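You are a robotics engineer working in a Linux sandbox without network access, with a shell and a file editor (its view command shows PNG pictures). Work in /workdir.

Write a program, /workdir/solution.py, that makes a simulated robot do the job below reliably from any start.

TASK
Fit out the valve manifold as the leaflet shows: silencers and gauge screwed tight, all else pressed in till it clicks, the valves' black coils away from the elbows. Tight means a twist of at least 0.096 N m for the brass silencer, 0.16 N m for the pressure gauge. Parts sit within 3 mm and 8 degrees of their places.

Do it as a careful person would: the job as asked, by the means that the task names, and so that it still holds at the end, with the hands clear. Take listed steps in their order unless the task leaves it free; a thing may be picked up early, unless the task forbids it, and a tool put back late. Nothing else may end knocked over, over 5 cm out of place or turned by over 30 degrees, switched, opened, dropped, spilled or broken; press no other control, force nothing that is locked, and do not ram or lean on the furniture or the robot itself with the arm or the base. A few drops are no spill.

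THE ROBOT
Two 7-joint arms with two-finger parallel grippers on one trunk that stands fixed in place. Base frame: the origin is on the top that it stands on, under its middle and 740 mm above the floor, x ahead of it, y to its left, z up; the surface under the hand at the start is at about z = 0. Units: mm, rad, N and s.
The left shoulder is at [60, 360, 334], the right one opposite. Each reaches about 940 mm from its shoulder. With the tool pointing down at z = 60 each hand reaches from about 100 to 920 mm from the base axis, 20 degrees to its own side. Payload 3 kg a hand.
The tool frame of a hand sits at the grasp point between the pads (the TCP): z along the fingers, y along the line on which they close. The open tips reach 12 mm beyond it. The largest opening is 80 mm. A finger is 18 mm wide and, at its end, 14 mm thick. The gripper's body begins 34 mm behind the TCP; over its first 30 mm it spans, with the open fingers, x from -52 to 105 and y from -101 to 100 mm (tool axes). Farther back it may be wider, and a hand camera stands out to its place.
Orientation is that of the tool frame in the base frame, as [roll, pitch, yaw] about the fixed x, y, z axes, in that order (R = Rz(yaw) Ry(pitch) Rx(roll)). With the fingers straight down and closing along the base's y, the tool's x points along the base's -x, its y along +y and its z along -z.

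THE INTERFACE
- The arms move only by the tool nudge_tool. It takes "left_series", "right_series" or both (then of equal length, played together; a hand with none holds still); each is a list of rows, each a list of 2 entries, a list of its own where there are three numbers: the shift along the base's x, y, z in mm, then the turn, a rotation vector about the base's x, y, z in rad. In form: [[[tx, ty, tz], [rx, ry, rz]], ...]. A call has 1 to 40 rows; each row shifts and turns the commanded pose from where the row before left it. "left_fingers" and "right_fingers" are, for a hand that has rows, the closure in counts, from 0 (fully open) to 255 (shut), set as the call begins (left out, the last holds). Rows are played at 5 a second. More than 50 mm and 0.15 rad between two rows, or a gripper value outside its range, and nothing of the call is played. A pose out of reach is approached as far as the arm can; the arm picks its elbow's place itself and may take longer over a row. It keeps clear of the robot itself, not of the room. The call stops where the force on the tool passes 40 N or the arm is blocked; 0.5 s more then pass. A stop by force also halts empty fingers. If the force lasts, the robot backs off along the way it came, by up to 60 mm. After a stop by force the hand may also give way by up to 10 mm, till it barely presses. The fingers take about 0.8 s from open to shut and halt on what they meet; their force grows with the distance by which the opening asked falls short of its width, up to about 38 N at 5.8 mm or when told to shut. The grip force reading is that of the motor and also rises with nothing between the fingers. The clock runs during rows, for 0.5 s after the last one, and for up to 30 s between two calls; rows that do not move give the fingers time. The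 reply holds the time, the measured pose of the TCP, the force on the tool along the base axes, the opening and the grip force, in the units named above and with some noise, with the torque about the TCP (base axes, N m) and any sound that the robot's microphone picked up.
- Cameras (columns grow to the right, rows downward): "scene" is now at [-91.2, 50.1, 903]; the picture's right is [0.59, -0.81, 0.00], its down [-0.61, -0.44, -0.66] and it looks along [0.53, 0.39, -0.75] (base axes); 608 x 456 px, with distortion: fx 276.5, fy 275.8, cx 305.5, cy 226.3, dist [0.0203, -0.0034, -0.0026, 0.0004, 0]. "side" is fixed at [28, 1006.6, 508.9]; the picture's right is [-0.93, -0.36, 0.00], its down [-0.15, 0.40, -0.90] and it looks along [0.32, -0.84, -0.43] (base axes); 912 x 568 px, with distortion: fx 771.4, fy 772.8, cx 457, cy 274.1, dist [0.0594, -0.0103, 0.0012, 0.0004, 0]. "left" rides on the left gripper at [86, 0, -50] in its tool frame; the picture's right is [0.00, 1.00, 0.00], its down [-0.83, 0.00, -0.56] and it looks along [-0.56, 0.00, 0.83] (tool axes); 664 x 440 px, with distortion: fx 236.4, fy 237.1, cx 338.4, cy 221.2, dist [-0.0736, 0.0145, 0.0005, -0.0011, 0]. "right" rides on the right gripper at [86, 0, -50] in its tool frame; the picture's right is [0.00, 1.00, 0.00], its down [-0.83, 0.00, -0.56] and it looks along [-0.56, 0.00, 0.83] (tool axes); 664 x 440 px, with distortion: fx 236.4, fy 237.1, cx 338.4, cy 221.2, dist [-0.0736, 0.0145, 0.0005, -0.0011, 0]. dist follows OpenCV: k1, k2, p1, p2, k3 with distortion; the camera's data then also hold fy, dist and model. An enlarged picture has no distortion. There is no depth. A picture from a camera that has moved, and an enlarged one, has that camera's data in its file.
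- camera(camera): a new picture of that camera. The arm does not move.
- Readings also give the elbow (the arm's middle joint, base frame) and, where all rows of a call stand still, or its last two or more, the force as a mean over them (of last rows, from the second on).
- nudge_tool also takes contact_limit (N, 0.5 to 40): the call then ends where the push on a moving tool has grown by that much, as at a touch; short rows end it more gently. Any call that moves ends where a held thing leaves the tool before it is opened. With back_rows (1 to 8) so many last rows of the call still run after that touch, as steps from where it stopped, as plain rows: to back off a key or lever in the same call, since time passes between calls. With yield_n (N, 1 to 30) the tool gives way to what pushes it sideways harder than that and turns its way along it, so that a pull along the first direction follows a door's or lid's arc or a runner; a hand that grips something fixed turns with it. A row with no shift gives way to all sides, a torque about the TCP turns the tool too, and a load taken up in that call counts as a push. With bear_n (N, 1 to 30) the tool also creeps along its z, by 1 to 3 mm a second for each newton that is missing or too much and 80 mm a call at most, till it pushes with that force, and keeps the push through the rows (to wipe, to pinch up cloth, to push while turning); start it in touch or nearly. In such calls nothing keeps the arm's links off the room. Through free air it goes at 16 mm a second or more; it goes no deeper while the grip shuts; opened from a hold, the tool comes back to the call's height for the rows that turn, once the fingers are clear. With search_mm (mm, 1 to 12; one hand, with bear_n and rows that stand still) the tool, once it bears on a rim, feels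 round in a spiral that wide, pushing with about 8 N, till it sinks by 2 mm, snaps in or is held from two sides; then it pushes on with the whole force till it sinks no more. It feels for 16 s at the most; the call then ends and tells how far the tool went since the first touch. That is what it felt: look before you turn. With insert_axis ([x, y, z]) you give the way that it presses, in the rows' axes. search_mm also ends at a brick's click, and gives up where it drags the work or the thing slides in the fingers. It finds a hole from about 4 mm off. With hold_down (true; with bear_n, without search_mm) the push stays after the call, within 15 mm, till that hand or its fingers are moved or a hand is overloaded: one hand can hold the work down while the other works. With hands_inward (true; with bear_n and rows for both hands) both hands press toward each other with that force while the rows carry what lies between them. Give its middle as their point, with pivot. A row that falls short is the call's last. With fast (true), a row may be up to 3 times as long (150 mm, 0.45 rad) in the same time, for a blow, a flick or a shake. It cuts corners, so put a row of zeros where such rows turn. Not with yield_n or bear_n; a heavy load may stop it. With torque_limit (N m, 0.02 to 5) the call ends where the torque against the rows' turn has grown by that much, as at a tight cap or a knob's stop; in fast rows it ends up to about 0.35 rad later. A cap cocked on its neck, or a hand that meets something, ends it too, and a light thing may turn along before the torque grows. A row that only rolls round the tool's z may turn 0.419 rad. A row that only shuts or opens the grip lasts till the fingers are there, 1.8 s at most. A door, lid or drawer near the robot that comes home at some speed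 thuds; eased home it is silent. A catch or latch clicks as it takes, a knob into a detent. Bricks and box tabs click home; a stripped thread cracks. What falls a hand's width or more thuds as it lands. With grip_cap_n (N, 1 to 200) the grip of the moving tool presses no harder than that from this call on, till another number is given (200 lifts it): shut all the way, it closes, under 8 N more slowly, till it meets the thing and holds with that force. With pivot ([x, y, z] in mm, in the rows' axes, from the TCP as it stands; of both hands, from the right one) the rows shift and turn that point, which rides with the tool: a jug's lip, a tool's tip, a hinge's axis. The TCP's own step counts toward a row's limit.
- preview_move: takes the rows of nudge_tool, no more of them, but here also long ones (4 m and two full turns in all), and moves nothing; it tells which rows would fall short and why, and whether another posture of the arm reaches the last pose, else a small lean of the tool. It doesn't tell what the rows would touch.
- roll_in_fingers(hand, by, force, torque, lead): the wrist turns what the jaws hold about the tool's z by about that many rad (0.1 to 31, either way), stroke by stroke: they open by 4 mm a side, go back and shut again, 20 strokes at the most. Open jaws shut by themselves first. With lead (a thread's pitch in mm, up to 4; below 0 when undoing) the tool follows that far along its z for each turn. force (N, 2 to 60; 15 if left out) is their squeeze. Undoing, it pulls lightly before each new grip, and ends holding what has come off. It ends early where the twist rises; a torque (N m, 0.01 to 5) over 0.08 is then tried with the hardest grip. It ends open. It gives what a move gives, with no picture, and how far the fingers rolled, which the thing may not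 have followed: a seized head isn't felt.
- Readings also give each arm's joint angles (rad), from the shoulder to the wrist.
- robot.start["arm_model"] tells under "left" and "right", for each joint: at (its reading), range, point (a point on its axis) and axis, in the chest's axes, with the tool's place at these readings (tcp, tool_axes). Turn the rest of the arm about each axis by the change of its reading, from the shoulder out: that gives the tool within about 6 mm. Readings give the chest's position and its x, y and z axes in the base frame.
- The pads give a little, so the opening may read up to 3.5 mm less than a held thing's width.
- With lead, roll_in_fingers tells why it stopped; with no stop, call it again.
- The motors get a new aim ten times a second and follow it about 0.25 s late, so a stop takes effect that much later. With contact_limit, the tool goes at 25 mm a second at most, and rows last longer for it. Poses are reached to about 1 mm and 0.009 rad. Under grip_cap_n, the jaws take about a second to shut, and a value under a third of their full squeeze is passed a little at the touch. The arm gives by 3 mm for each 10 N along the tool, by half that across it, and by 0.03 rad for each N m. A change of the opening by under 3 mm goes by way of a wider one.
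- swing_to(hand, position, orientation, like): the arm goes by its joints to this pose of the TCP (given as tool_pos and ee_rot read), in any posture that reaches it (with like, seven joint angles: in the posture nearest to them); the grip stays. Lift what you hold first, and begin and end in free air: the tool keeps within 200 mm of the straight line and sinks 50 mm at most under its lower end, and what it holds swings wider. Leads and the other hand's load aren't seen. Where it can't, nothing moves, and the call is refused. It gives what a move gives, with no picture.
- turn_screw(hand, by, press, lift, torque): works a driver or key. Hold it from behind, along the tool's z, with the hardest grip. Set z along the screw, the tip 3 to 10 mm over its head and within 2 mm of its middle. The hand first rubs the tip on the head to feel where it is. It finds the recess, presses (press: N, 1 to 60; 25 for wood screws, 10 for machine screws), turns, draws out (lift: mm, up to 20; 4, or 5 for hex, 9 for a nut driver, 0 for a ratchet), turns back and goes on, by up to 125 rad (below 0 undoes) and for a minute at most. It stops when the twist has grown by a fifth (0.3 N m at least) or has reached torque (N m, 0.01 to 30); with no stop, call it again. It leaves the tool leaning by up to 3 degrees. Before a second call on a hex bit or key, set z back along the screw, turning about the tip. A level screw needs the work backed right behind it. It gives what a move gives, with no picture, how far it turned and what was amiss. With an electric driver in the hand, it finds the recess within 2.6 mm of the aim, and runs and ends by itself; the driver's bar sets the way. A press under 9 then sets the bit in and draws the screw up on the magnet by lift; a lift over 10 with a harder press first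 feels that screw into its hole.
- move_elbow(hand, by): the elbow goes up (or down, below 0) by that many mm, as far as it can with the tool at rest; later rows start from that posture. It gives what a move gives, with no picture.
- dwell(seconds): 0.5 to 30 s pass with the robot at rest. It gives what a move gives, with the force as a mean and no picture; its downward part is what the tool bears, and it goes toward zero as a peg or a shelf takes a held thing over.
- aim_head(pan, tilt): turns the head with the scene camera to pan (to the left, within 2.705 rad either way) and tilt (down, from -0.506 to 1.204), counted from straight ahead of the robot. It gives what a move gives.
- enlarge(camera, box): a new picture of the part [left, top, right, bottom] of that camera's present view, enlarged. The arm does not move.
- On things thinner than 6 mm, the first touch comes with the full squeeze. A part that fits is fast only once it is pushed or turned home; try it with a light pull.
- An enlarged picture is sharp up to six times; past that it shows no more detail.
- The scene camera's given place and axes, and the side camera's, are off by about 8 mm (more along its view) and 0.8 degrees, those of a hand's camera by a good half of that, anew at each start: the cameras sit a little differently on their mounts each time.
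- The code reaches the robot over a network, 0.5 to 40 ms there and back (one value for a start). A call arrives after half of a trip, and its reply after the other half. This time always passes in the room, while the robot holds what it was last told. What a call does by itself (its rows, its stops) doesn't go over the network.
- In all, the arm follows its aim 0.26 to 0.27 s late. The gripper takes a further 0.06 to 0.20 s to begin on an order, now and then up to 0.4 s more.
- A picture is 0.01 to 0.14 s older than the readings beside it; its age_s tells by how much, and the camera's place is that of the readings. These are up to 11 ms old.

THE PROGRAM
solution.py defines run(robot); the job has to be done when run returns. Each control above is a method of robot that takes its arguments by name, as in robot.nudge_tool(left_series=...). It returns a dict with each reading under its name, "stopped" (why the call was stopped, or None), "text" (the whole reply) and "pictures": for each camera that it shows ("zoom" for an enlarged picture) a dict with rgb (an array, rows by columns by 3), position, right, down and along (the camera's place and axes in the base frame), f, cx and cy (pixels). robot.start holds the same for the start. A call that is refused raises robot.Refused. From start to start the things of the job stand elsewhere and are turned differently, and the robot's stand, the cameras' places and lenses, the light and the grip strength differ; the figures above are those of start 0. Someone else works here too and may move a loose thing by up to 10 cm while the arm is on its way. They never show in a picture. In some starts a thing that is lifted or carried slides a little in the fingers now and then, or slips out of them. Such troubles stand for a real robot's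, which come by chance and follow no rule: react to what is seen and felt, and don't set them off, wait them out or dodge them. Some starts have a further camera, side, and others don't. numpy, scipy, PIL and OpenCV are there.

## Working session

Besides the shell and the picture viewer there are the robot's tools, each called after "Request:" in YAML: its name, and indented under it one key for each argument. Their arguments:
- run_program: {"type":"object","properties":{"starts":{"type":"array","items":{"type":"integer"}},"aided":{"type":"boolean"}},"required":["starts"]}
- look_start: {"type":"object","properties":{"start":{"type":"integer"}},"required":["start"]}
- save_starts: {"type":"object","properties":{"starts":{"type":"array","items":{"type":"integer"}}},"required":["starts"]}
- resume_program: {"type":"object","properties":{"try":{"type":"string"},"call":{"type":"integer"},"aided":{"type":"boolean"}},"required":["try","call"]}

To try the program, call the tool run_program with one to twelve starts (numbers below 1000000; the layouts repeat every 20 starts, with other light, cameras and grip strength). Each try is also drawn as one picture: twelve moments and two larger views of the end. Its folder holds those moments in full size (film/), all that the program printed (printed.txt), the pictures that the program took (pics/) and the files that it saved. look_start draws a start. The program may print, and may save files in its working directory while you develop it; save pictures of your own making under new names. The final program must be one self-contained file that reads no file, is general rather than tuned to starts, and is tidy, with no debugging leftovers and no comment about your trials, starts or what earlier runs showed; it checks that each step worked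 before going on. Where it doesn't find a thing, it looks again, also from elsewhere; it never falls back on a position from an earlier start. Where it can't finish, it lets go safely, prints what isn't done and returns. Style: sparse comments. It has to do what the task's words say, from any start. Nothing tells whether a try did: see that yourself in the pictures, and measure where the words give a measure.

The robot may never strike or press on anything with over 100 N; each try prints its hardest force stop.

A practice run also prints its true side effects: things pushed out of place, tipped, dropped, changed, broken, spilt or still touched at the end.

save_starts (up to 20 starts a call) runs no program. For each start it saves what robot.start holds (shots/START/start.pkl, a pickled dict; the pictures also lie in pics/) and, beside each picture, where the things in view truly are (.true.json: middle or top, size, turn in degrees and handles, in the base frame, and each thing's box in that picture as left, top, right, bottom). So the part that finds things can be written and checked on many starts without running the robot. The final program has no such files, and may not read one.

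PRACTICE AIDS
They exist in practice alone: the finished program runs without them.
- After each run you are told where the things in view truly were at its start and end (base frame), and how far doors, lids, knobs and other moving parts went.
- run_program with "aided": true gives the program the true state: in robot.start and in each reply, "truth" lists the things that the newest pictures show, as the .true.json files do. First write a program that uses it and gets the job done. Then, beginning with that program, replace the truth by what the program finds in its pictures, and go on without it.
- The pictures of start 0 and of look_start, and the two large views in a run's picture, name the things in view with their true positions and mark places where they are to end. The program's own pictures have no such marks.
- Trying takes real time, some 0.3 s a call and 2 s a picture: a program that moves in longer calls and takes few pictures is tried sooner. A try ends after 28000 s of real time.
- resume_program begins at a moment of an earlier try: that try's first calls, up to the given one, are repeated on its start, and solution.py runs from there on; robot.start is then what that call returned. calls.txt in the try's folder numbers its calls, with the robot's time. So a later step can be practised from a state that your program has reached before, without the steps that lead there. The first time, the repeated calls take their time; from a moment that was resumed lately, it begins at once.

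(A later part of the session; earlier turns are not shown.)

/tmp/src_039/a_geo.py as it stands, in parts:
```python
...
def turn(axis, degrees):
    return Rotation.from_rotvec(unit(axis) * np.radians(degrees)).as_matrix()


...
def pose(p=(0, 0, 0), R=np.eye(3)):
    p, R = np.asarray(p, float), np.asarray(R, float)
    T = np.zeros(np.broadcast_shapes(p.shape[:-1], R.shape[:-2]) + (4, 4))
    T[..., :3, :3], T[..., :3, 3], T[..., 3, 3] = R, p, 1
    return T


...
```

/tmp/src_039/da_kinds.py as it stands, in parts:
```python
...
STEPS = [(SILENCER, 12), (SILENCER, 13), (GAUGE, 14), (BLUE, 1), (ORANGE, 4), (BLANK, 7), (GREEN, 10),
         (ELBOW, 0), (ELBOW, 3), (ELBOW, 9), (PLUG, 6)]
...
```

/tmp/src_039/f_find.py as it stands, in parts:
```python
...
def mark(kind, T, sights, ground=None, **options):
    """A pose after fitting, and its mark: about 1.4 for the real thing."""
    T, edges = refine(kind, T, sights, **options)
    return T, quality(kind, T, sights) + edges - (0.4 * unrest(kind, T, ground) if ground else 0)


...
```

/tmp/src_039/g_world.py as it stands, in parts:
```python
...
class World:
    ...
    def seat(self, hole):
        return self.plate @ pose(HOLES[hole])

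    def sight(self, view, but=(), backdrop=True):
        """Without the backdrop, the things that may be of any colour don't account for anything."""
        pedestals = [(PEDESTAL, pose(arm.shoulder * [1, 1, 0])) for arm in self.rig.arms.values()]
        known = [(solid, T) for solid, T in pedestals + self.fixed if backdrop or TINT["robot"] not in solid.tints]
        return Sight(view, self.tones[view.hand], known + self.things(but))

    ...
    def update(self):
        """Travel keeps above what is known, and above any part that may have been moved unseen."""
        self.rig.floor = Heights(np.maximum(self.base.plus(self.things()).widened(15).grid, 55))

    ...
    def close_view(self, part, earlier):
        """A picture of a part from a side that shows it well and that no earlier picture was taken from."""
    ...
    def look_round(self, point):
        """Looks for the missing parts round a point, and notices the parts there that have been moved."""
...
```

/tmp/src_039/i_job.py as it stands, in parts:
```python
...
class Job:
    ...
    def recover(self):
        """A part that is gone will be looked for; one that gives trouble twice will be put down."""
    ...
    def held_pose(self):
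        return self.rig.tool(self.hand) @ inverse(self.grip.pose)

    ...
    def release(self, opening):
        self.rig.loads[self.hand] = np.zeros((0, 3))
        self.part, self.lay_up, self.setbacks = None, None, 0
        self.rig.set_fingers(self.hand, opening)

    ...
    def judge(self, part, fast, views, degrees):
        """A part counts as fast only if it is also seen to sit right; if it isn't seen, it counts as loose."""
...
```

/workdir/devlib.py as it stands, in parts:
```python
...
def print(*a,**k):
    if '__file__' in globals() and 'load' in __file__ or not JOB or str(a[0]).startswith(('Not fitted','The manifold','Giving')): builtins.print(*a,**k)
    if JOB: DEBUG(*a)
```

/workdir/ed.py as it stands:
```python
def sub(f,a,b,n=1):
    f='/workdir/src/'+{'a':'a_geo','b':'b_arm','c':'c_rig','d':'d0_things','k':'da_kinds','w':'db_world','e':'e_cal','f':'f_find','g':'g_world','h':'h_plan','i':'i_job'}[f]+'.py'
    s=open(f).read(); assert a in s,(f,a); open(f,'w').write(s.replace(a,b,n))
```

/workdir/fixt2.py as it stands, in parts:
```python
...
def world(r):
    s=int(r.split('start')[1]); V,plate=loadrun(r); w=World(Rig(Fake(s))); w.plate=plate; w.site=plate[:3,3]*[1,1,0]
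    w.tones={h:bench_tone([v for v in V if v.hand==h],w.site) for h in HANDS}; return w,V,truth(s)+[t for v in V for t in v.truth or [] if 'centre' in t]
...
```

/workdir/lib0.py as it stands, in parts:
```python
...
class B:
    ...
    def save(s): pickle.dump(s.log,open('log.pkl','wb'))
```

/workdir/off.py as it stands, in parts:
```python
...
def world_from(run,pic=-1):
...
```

View /tmp/v.png

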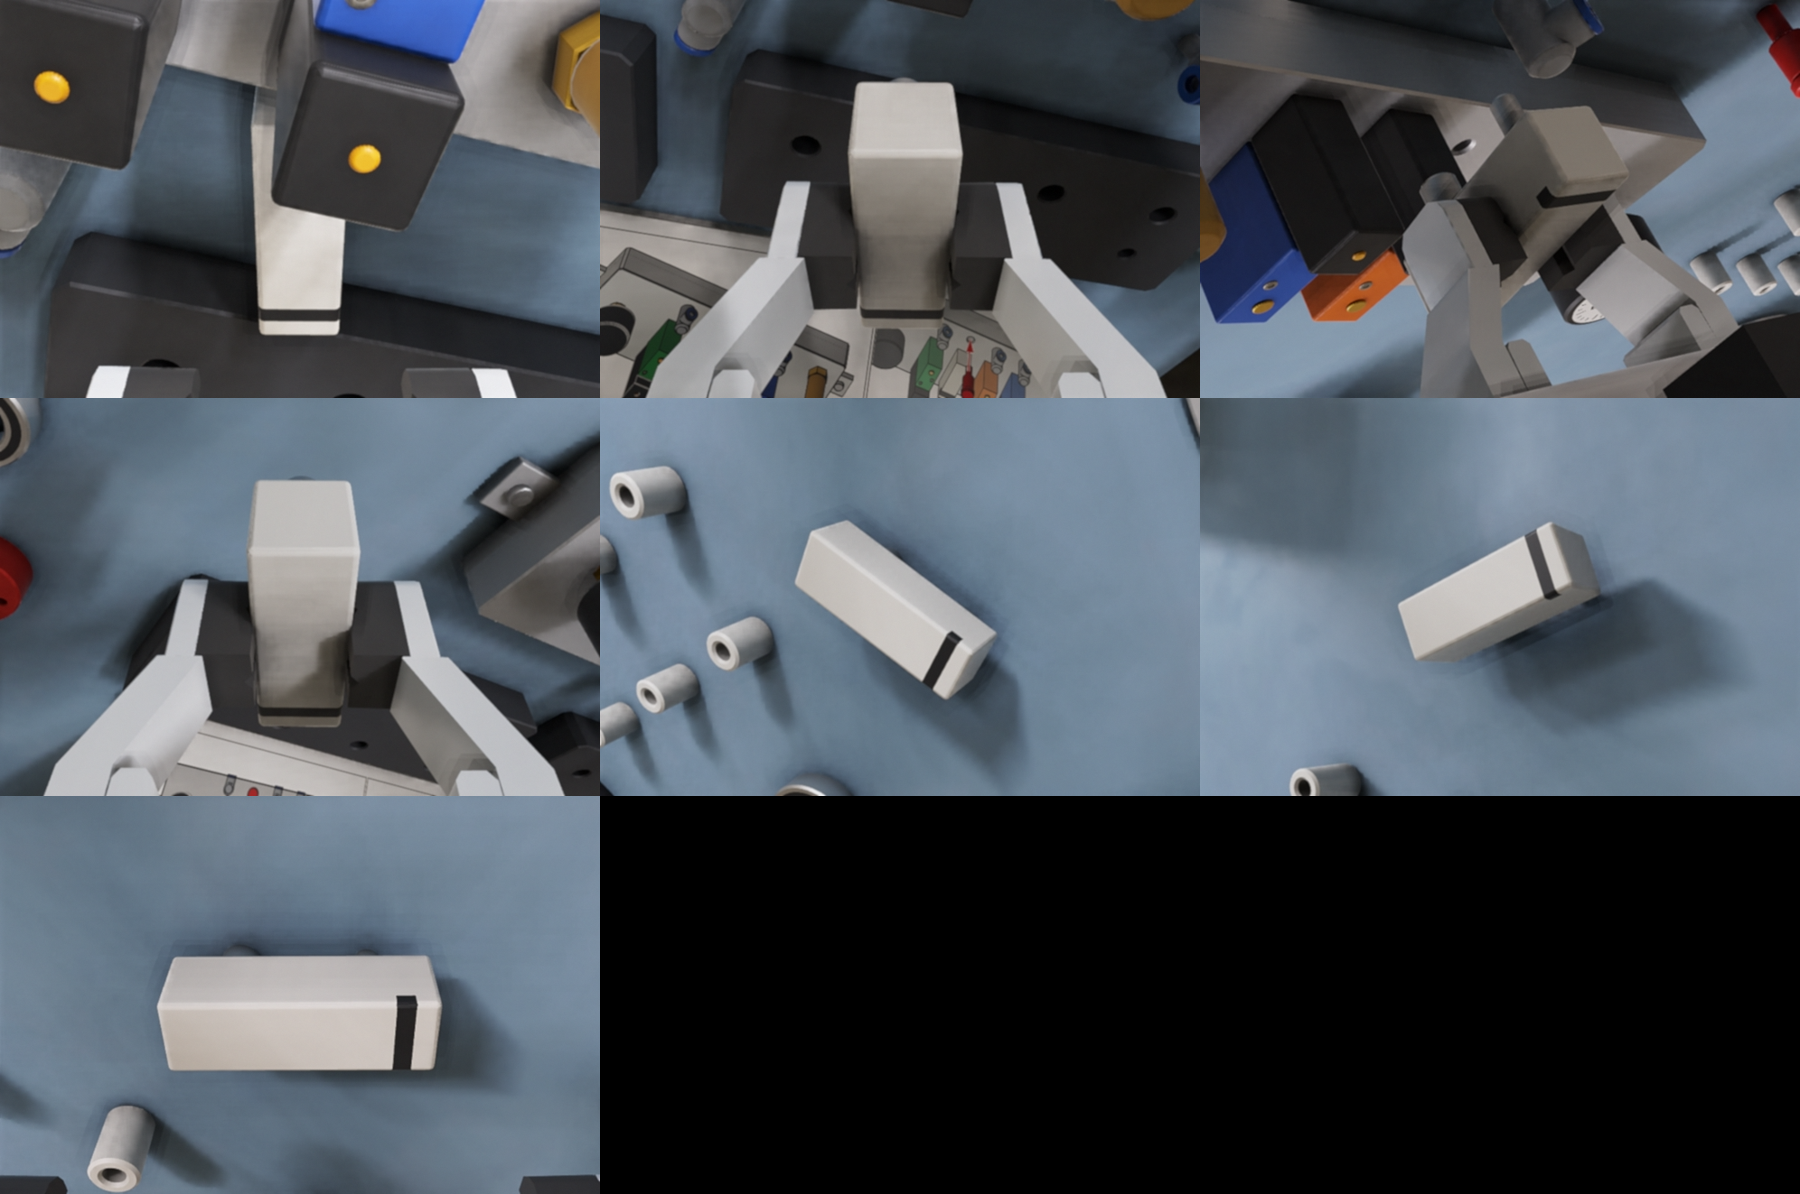

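```bash
cd /workdir && python - <<'E'
from PIL import Image
import glob
al=sorted(glob.glob('runs/039_start201/pics/*_zoom.png'),key=lambda f:int(f.split('/')[-1].split('_')[0]))
print(len(al))
fs=al[103:115]
print(fs)
ims=[Image.open(f).convert('RGB').resize((600,398)) for f in fs]
W=Image.new('RGB',(1800,398*4))
for k,im in enumerate(ims): W.paste(im,(600*(k%3),398*(k//3)))
W.save('/tmp/v.png')
E
```

```text
219
['runs/039_start201/pics/463_zoom.png', 'runs/039_start201/pics/468_zoom.png', 'runs/039_start201/pics/469_zoom.png', 'runs/039_start201/pics/475_zoom.png', 'runs/039_start201/pics/489_zoom.png', 'runs/039_start201/pics/490_zoom.png', 'runs/039_start201/pics/492_zoom.png', 'runs/039_start201/pics/493_zoom.png', 'runs/039_start201/pics/495_zoom.png', 'runs/039_start201/pics/496_zoom.png', 'runs/039_start201/pics/499_zoom.png', 'runs/039_start201/pics/501_zoom.png']
```

View /tmp/v.png

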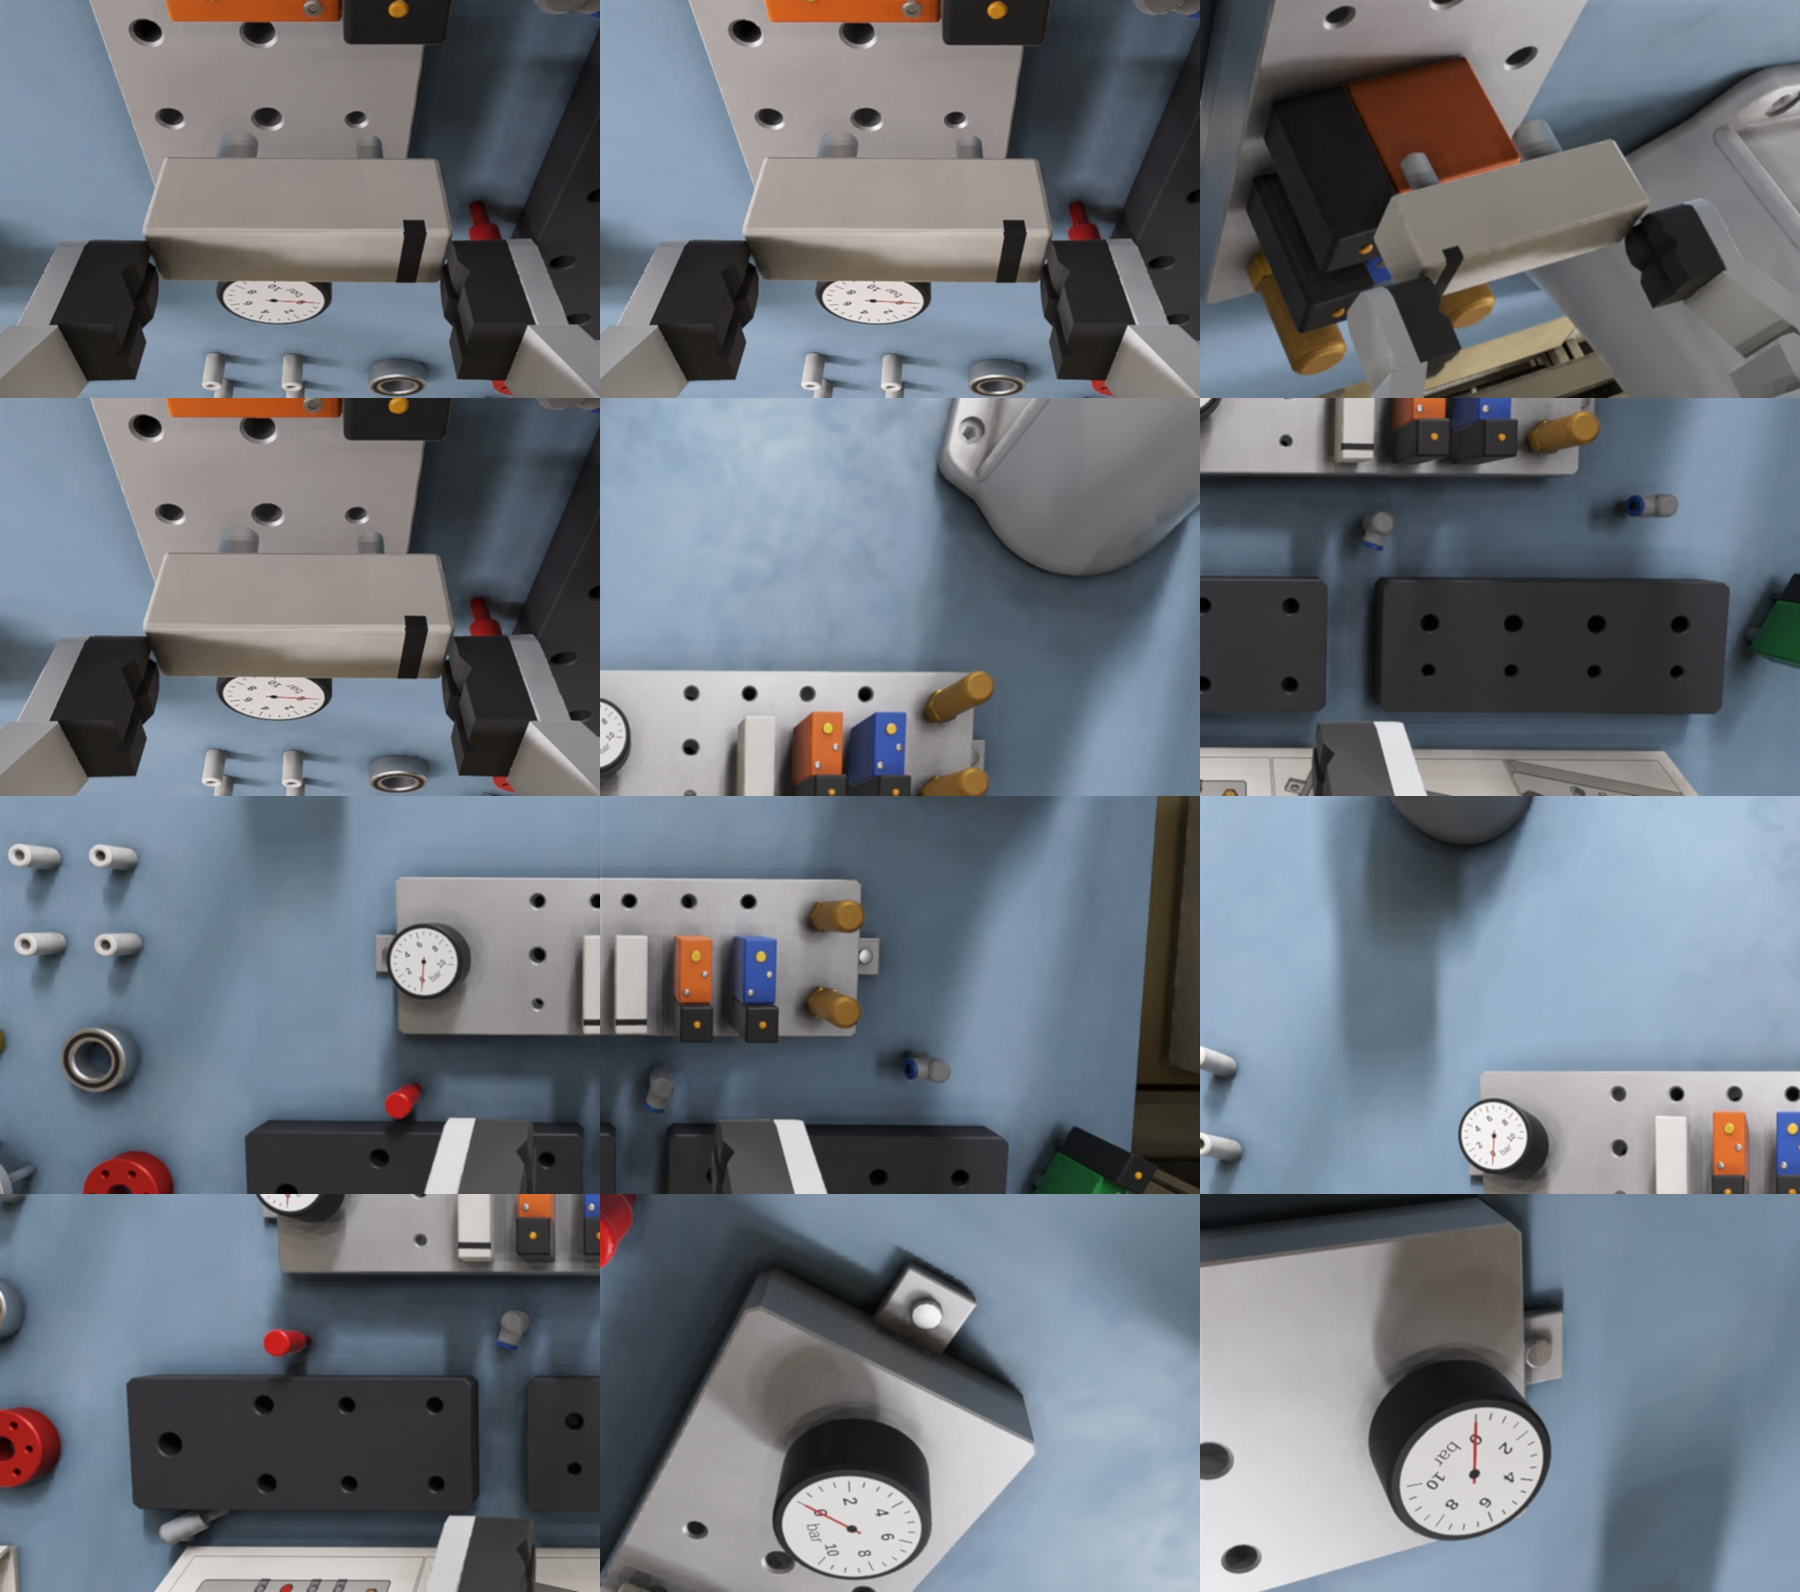

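```bash
cd /workdir && cat mock.py | head -n 330; cat ed.py
```

```text
from plan0 import *
import plan0, load
g=load.__dict__
CARRY=[]
class Mock:
    Refused=KeyboardInterrupt
    def __init__(s,rig): s.rig=rig; s.start=rig.robot.start; s.st=dict(s.start); s.cmd={h:rig.tool(h) for h in HANDS}; s.want=None
    def put(s,h,T,q): s.st.update({h+'_joint angles':q,h+'_tool_pos':T[:3,3],h+'_ee_rot':Rotation.from_matrix(T[:3,:3]).as_euler('xyz')}); s.cmd[h]=T
    def rep(s,**k): return {**s.st,'stopped':None,**k}
    def swing_to(s,hand,position,orientation,like):
        if len(s.rig.loads[hand]):
            a,b=s.rig.joints(hand),np.array(like); CARRY.append(s.rig.arms[hand].tcp(np.linspace(a,b,int(np.abs(a-b).max()/0.05)+2))[:,:3,3])
        s.put(hand,pose(position,Rotation.from_euler('xyz',orientation).as_matrix()),np.array(like)); return s.rep()
    def nudge_tool(s,**k):
        h='left' if 'left_series' in k else 'right'; T=s.cmd[h]; q=np.array(s.st[h+'_joint angles']); extra={}
        rows=k[h+'_series']
        if k.get('bear_n',0)>15: extra['heard']='snap'
        for r in rows:
            T=stepped(T,np.ravel(r)*1.); q1=s.rig.arms[h].follow(T[None],q[None])[0]
            if np.isnan(q1[0]): DEBUG('OUT OF REACH',h,T[:3,3],q)
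            else: q=q1
        s.put(h,T,q)
        if h+'_fingers' in k:
            o=80*(1-k[h+'_fingers']/255); s.st[h+'_opening']=o if o>1 else s.want or 0
        return s.rep(**extra)
    def roll_in_fingers(s,**k): return s.rep(stopped='rose to the torque')
    def enlarge(s,camera,box): return {'pictures':{'zoom':s.start['pictures'][camera]}}
g['keep']=lambda *a,**k:None; World.sight=lambda *a,**k:None; g['mark']=lambda k,T,*a,**o:(T,1.5-T[2,3]/1e3-abs(T[1,0])/10); g['fit_held']=lambda k,T,*a:(T,1.5)
def insp(w,p): w.close_view(p,[]); return True
World.inspect=insp; World.begin=lambda w:None; g['save']=lambda:None; g['NOTE']=lambda *a:None
od=Job.descend
def de(j,v): j.rig.robot.want=v.grip.width-1; od(j,v)
Job.descend=de
FAILS=[]
def world_of(s,wo=world_of):
    if s!=56: return wo(s)
    from off import world_from
    w,V=world_from('029_start56'); w.known=w.base
    L=[(BLUE,262,352,27,-34),(ORANGE,307,418,27,-106),(GREEN,529,421,27,79),(BLANK,332,96,15,-20),(ELBOW,315,217,19,67),(ELBOW,453,-35,19,-107),(ELBOW,154,139,19,-98),(PLUG,189,309,17,-92),(SILENCER,320,-17,23,29),(SILENCER,493,-104,23,-159),(GAUGE,352,-75,22,-108)]
    w.parts=[Part(k,standing({'centre':c,'yaw':y},k)) for k,*c,y in L]; w.update(); return w
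oroute=Rig.route
def route(r,h,goal,direct):
    t=time.time()
    try: return oroute(r,h,goal,direct)
    except Trouble:
        FAILS.append((h,goal,dict(r.state),dict(r.loads),r.floor.grid.astype(np.float16))); pickle.dump(FAILS[:6],open(f'/tmp/fails{s}.pkl','wb')); DEBUG('NOROUTE',h,r.joints(h),goal,r.joints(OTHER[h]),time.time()-t); raise
Rig.route=route
for s in map(int,sys.argv[1:] if __name__=='__main__' else []):
    w=world_of(s); w.rig.open_bench=w.site+OPEN_BENCH; FAILS.clear(); j=Job(w.rig.robot); j.rig=w.rig; j.world=w; w.rig.robot=Mock(w.rig); out=[]; t0=time.time()
    g['DEBUG']=lambda *a:open(f'/tmp/mock{s}.txt','a').write(' '.join(map(str,a))+'\n'); DEBUG=g['DEBUG']; open(f'/tmp/mock{s}.txt','w')
    for h in HANDS: w.rig.robot.put(h,w.rig.arms[h].tcp(w.rig.PARKED[h])[0],w.rig.PARKED[h]); w.rig.aims[h]=w.rig.robot.cmd[h]
    w.rig.state=w.rig.robot.rep()
    def say(*a):
        DEBUG(*a)
        if a[0]=='pick': out.append('\n  '[:0]+a[1].split()[0][:3]+a[2][0]+'R'*a[7]+'A'*a[8])
        if a[0] in('pass','put','fasten'): out.append(a[0])
        if a[0]=='TROUBLE': out.append(f'!{a[1]}!')
    g['SAY']=say; g['print']=lambda *a:None
    try: j.work()
    except Hopeless as e: out=out[:40]+[str(e)]
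    P=np.vstack(CARRY)-w.site; pickle.dump(CARRY,open(f'/tmp/carry{s}.pkl','wb')); out.append(f'CARRY n{len(CARRY)}/{len(P)} far{(P[:,0]>190).sum()} edge{(P[:,1]>280).sum()} high{(P[:,2]>230).sum()} near{(P[:,0]+w.site[0]<160).sum()} right{(P[:,1]<-400).sum()}'); CARRY.clear()
    j.finish(); sys.stdout.write(f"{s} {time.time()-t0:.0f}s {' '.join(out)} {j.undone()}\n"); sys.stdout.flush()
def sub(f,a,b,n=1):
    f='/workdir/src/'+{'a':'a_geo','b':'b_arm','c':'c_rig','d':'d0_things','k':'da_kinds','w':'db_world','e':'e_cal','f':'f_find','g':'g_world','h':'h_plan','i':'i_job'}[f]+'.py'
    s=open(f).read(); assert a in s,(f,a); open(f,'w').write(s.replace(a,b,n))
```

```bash
cd /workdir && python - <<'E'
from ed import sub
sub('i','''                    point, self.lost = self.lost, None
                    self.world.look_round(point)
''','''                    self.seek(standing)
''')
sub('i','''                self.recover()
''','''                self.recover(kind, hole)
''')
sub('i','''    def recover(self):''','''    def recover(self, kind, hole):''')
sub('i','''            self.world.parts.remove(self.part)
            self.release(30)
''','''            if self.part.kind is kind and np.linalg.norm((self.held_pose() - self.world.seat(hole))[:2, 3]) < 6:
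                self.part.pose, self.part.hole = self.world.seat(hole), hole
            else:
                self.world.parts.remove(self.part)
            self.release(30)
            self.world.update()
''')
sub('i','''    def approach(self, visit, empty):''','''    def seek(self, standing):
        """Looks for a lost part; one that was lost over its hole may be standing in there."""
        point, self.lost = self.lost, None
        if standing:
            self.judge(standing, False, [self.world.close_view(standing, [])], 7)
        else:
            self.world.look_round(point)

    def approach(self, visit, empty):''')
E
cat off.py load.py b.sh final.sh; ls -d runs/03[4-7]*; sed -n '/^def mark/,/^def /p' src/f_find.py
```

```text
from tru import *
K={k.name:k for k in KINDS}
class Fake:
    Refused=Exception
    def __init__(s,n): s.start=pickle.load(open(f'shots/{n%20}/start.pkl','rb'))
def world_from(run,pic=-1):
    d='runs/'+run; s=int(run.split('start')[1]); W=pickle.load(open(d+'/world.pkl','rb'))
    rig=Rig(Fake(s)); w=World(rig); rig.mounts.update(W['mounts']); w.plate=W['plate']; w.site=w.plate[:3,3]*[1,1,0]; w.tones=W['tones']
    w.fixed=list(zip([MANIFOLD]+WORKPLACE+[PRINTED]*2+[HOLDER]*2,W['fixed']))
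    w.ground=Heights().plus(w.fixed[:1]+w.fixed[-2:]); w.bare=Heights(W['bare'].astype(np.float32))
    for n,T,h,f in W['parts']:
        p=Part(K[n],T); p.hole=h; p.fast=f; w.parts.append(p)
    w.assume(Heights(W['base'].astype(np.float32)))
    rig.open_bench=w.site+OPEN_BENCH; V=from_log(d,rig.mounts); at(rig,V[pic]); return w,V
def at(rig,v):
    rig.state=dict(rig.state)
    for h,q,(o,T) in zip(HANDS,v.q,v.hands):
        rig.state.update({h+'_joint angles':q,h+'_opening':o,h+'_tool_pos':T[:3,3],h+'_ee_rot':Rotation.from_matrix(T[:3,:3]).as_euler('xyz')})
import os; os.environ.setdefault('OMP_NUM_THREADS','1'); os.environ.setdefault('OPENBLAS_NUM_THREADS','1')
import glob,json,cv2,pickle,sys,time
for f in sorted(glob.glob('/workdir/src/*.py')):
    exec(compile(open(f).read(),f,'exec'))
np.set_printoptions(precision=2,suppress=True,linewidth=200)
exec(open('/workdir/devlib.py').read())
from mont import mont
MOUNTS={h:CAMERA for h in HANDS}
def from_pics(d,hands,mounts=MOUNTS):
    out=[]
    for f,h in zip(sorted(glob.glob(d+'/pics/*_zoom.png')),hands):
        p=json.load(open(f[:-3]+'json')); p['rgb']=cv2.imread(f)[...,::-1].copy()
        v=View(p,h,None,80,mounts); v.tool=pose(p['position'],Rotation.from_matrix(np.array([p['right'],p['down'],p['along']]).T).as_matrix())@inverse(CAMERA); out.append(v)
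    return out
def from_log(d,mounts=MOUNTS):
    out=[]
    for e in pickle.load(open(d+'/log.pkl','rb')):
        v=View.__new__(View); v.__dict__.update(e); v.rgb=cv2.imdecode(e['rgb'],1); v.mounts=mounts; v.__dict__.setdefault('hands',[(e.get('opening'),e['tool'])]); out.append(v)
    return out
def bgr(v): return v.rgb[...,::-1].copy()

def draw(im,v,solid,T,others=(),col=(0,255,0)):
    p,n,m=outline(solid,T,v,3)
    for x,y in v.project(apply(T,p)): cv2.circle(im,(int(x*16),int(y*16)),10,col,-1,cv2.LINE_AA,4)
    return im
def crop(im,v,p,mm,size=300):
    c=v.project(np.array(p,float)); s=v.f/np.linalg.norm(v.pose[:3,3]-p)*mm/size
    return cv2.warpAffine(im,np.array([[s,0,c[0]-s*size/2],[0,s,c[1]-s*size/2]]),(size,size),flags=cv2.INTER_LINEAR|cv2.WARP_INVERSE_MAP)
#!/bin/bash
cat src/*.py devlib.py "$@" > solution.py && python -c "import ast;ast.parse(open('solution.py').read())"
#!/bin/bash
cat src/*.py | grep -v '# DEV$' > solution.py && python -c "import ast;ast.parse(open('solution.py').read())"
runs/034_start51
runs/034_start68
runs/034_start70
runs/034_start72
runs/034_start75
runs/034_start79
runs/034_start92
runs/035_start15
runs/035_start9
runs/036_start75
runs/037_start112
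runs/037_start62
runs/037_start69
runs/037_start77
runs/037_start88
runs/037_start95
runs/037_start99
def mark(kind, T, sights, ground=None, **options):
    """A pose after fitting, and its mark: about 1.4 for the real thing."""
    T, edges = refine(kind, T, sights, **options)
    return T, quality(kind, T, sights) + edges - (0.4 * unrest(kind, T, ground) if ground else 0)


def distinct(kind, poses):
```

```bash
cd /workdir && cat > z13.py <<'E'
from off import *
for run in sys.argv[1:]:
    w,V=world_from(run)
    parts=list(w.parts)
    # judge views in time order; which holes are filled is taken from the count of insertions
    J=[v for v in V if v.tag=='judge']
    C=[v for v in V if v.tag=='cal']
    w.parts=[]
    out=[]
    for kind,hole in STEPS:
        seat=w.seat(hole)
        starts=[seat@pose(up*Z,turn(Z,yaw)) for up in (0,6) for yaw in (0,25,-25)]
        ms=[]
        for vs in (C[1:2],C[3:4],C[7:8],[C[1],C[3],C[5]]):
            s=[w.sight(v) for v in vs]
            ms.append(max(mark(kind,T,s,stiffness=(1.5,1.5,0.3,5,5,0.1))[1] for T in starts))
        out.append(f'{kind.name[:4]} '+' '.join(f'{m:.2f}' for m in ms))
    print(run,' | '.join(out),flush=True)
E
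for r in 037_start112 037_start62 037_start69 037_start77 037_start88 037_start95 034_start51 034_start68; do timeout 100 python z13.py $r & done; wait; nproc
```

```text
037_start69 sile 0.00 0.00 0.00 0.33 | sile 0.00 0.00 0.00 -0.41 | gaug 0.04 0.05 0.07 -0.03 | blue -0.36 -0.51 -0.37 -0.73 | oran -0.56 -0.64 -0.62 -0.76 | blan -0.07 0.11 -0.09 -0.02 | gree -0.66 -0.69 -0.66 -0.80 | elbo 0.28 0.00 0.25 0.26 | elbo -0.12 0.19 0.17 -0.06 | elbo -0.08 0.06 -0.03 0.01 | plug -0.64 -0.64 -0.58 -0.76
037_start88 sile 0.00 0.00 0.00 -0.07 | sile 0.00 0.00 0.00 0.01 | gaug 0.30 -0.04 0.02 0.03 | blue -0.34 0.00 0.00 -0.72 | oran -0.59 -0.63 -0.64 -0.77 | blan -0.03 0.13 0.03 -0.02 | gree -0.71 -0.57 -0.70 -0.76 | elbo 0.22 0.00 0.00 0.19 | elbo 0.18 0.18 0.16 0.02 | elbo 0.16 0.08 -0.24 0.17 | plug -0.60 -0.44 -0.60 -0.67
037_start95 sile 0.00 0.00 0.00 -0.16 | sile 0.00 0.00 0.00 -0.29 | gaug 0.19 -0.14 0.00 -0.02 | blue -0.36 -0.04 0.00 -0.69 | oran -0.54 -0.65 -0.64 -0.76 | blan -0.10 0.08 0.02 -0.04 | gree -0.66 -0.46 -0.68 -0.70 | elbo -0.01 0.00 0.00 -0.05 | elbo 0.12 -0.06 0.00 -0.24 | elbo 0.07 0.12 -0.26 0.10 | plug -0.46 -0.43 -0.61 -0.67
037_start77 sile 0.00 0.00 0.00 0.00 | sile 0.00 0.00 0.00 -0.25 | gaug 0.11 0.08 0.01 -0.00 | blue -0.39 -0.34 0.00 -0.73 | oran -0.57 -0.56 -0.66 -0.70 | blan -0.09 -0.03 0.06 -0.06 | gree -0.67 -0.69 -0.68 -0.79 | elbo 0.14 0.00 0.00 0.13 | elbo 0.09 0.11 0.03 -0.03 | elbo 0.05 0.00 -0.23 0.08 | plug -0.50 -0.64 -0.62 -0.74
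034_start51 sile 0.00 0.00 0.00 -0.10 | sile 0.00 0.00 0.00 -0.40 | gaug -0.06 -0.01 0.00 -0.07 | blue -0.42 -0.49 0.14 -0.73 | oran -0.56 -0.68 -0.45 -0.77 | blan -0.10 -0.05 0.02 -0.03 | gree -0.66 -0.69 -0.72 -0.78 | elbo 0.26 0.00 0.00 0.11 | elbo 0.02 0.32 -0.07 -0.11 | elbo -0.02 0.05 -0.26 0.08 | plug -0.60 -0.61 -0.60 -0.72
037_start62 sile 0.00 0.00 0.00 -0.37 | sile 0.00 0.00 0.00 -0.51 | gaug 0.08 -0.13 -0.09 -0.04 | blue -0.44 -0.45 -0.01 -0.76 | oran -0.61 -0.63 -0.68 -0.81 | blan -0.02 -0.07 0.03 -0.04 | gree -0.75 -0.63 -0.67 -0.79 | elbo 0.24 0.27 0.00 0.01 | elbo 0.01 -0.07 0.12 -0.20 | elbo 0.07 0.22 -0.23 0.14 | plug -0.60 -0.41 -0.61 -0.66
034_start68 sile 0.00 0.00 0.00 0.17 | sile 0.00 0.00 0.00 0.00 | gaug 0.40 -0.09 0.01 0.12 | blue -0.24 0.00 0.00 -0.64 | oran -0.54 -0.65 -0.57 -0.76 | blan -0.04 0.05 -0.00 -0.06 | gree -0.65 -0.51 -0.64 -0.71 | elbo 0.09 0.00 0.00 0.23 | elbo 0.21 0.21 0.00 0.05 | elbo 0.17 0.14 -0.29 0.01 | plug -0.57 -0.46 -0.60 -0.66
037_start112 sile 0.00 0.00 0.00 -0.48 | sile 0.00 0.00 0.00 0.00 | gaug 0.00 0.21 0.30 0.21 | blue 0.09 -0.32 -0.41 -0.64 | oran -0.54 -0.62 -0.55 -0.78 | blan -0.01 -0.04 -0.10 -0.07 | gree -0.64 -0.61 -0.62 -0.75 | elbo 0.00 0.00 0.25 -0.25 | elbo 0.18 0.27 0.18 -0.09 | elbo -0.23 -0.00 0.08 -0.14 | plug -0.57 -0.38 -0.53 -0.64
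2
```

```bash
cd /workdir && sed -e 's/^for s in map(int,sys.argv/osi=Job.set_in; DONE=set()\ndef si(j,T):\n    k=j.part.kind.name\n    if k not in DONE and k in ("blanking module","silencer","elbow"):\n        DONE.add(k); j.rig.robot.want=0; j.rig.robot.st[j.hand+"_opening"]=0\n    return osi(j,T)\nJob.set_in=si\nfor s in map(int,sys.argv/' mock.py > mock2.py && (timeout 200 python mock2.py 37 & timeout 200 python mock2.py 21; wait); ./final.sh; diff /tmp/sol_039.py solution.py; awk 'length>120' solution.py | wc -l
```

```text
37 73s silr !the part did not go into its hole! fasten silr gaur blur oral blal put blar !the part did not go into its hole! fasten grel pass elbr !the part did not go into its hole! fasten elbr elblR put elbr plur CARRY n50/929 far0 edge2 high0 near0 right0 []
21 84s silr !the part did not go into its hole! fasten silr gaur blur oralR put orar blar put blar !the part did not go into its hole! fasten grel elbr !the part did not go into its hole! fasten elbr elblR put elbl pass plur CARRY n57/980 far69 edge0 high47 near0 right0 []
2003,2004c2003
<                     point, self.lost = self.lost, None
<                     self.world.look_round(point)
---
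>                     self.seek(standing)
2011c2010
<                 self.recover()
---
>                 self.recover(kind, hole)
2014c2013
<     def recover(self):
---
>     def recover(self, kind, hole):
2024c2023,2026
<             self.world.parts.remove(self.part)
---
>             if self.part.kind is kind and np.linalg.norm((self.held_pose() - self.world.seat(hole))[:2, 3]) < 6:
>                 self.part.pose, self.part.hole = self.world.seat(hole), hole
>             else:
>                 self.world.parts.remove(self.part)
2025a2028
>             self.world.update()
2027a2031,2038
> 
>     def seek(self, standing):
>         """Looks for a lost part; one that was lost over its hole may be standing in there."""
>         point, self.lost = self.lost, None
>         if standing:
>             self.judge(standing, False, [self.world.close_view(standing, [])], 7)
>         else:
>             self.world.look_round(point)
0
```

```bash
cd /workdir && cp solution.py /tmp/sol_040.py && cp -r src /tmp/src_040 && md5sum solution.py
```

```text
d791dfc3bbcc97818fc3fada29393a0e  solution.py
```

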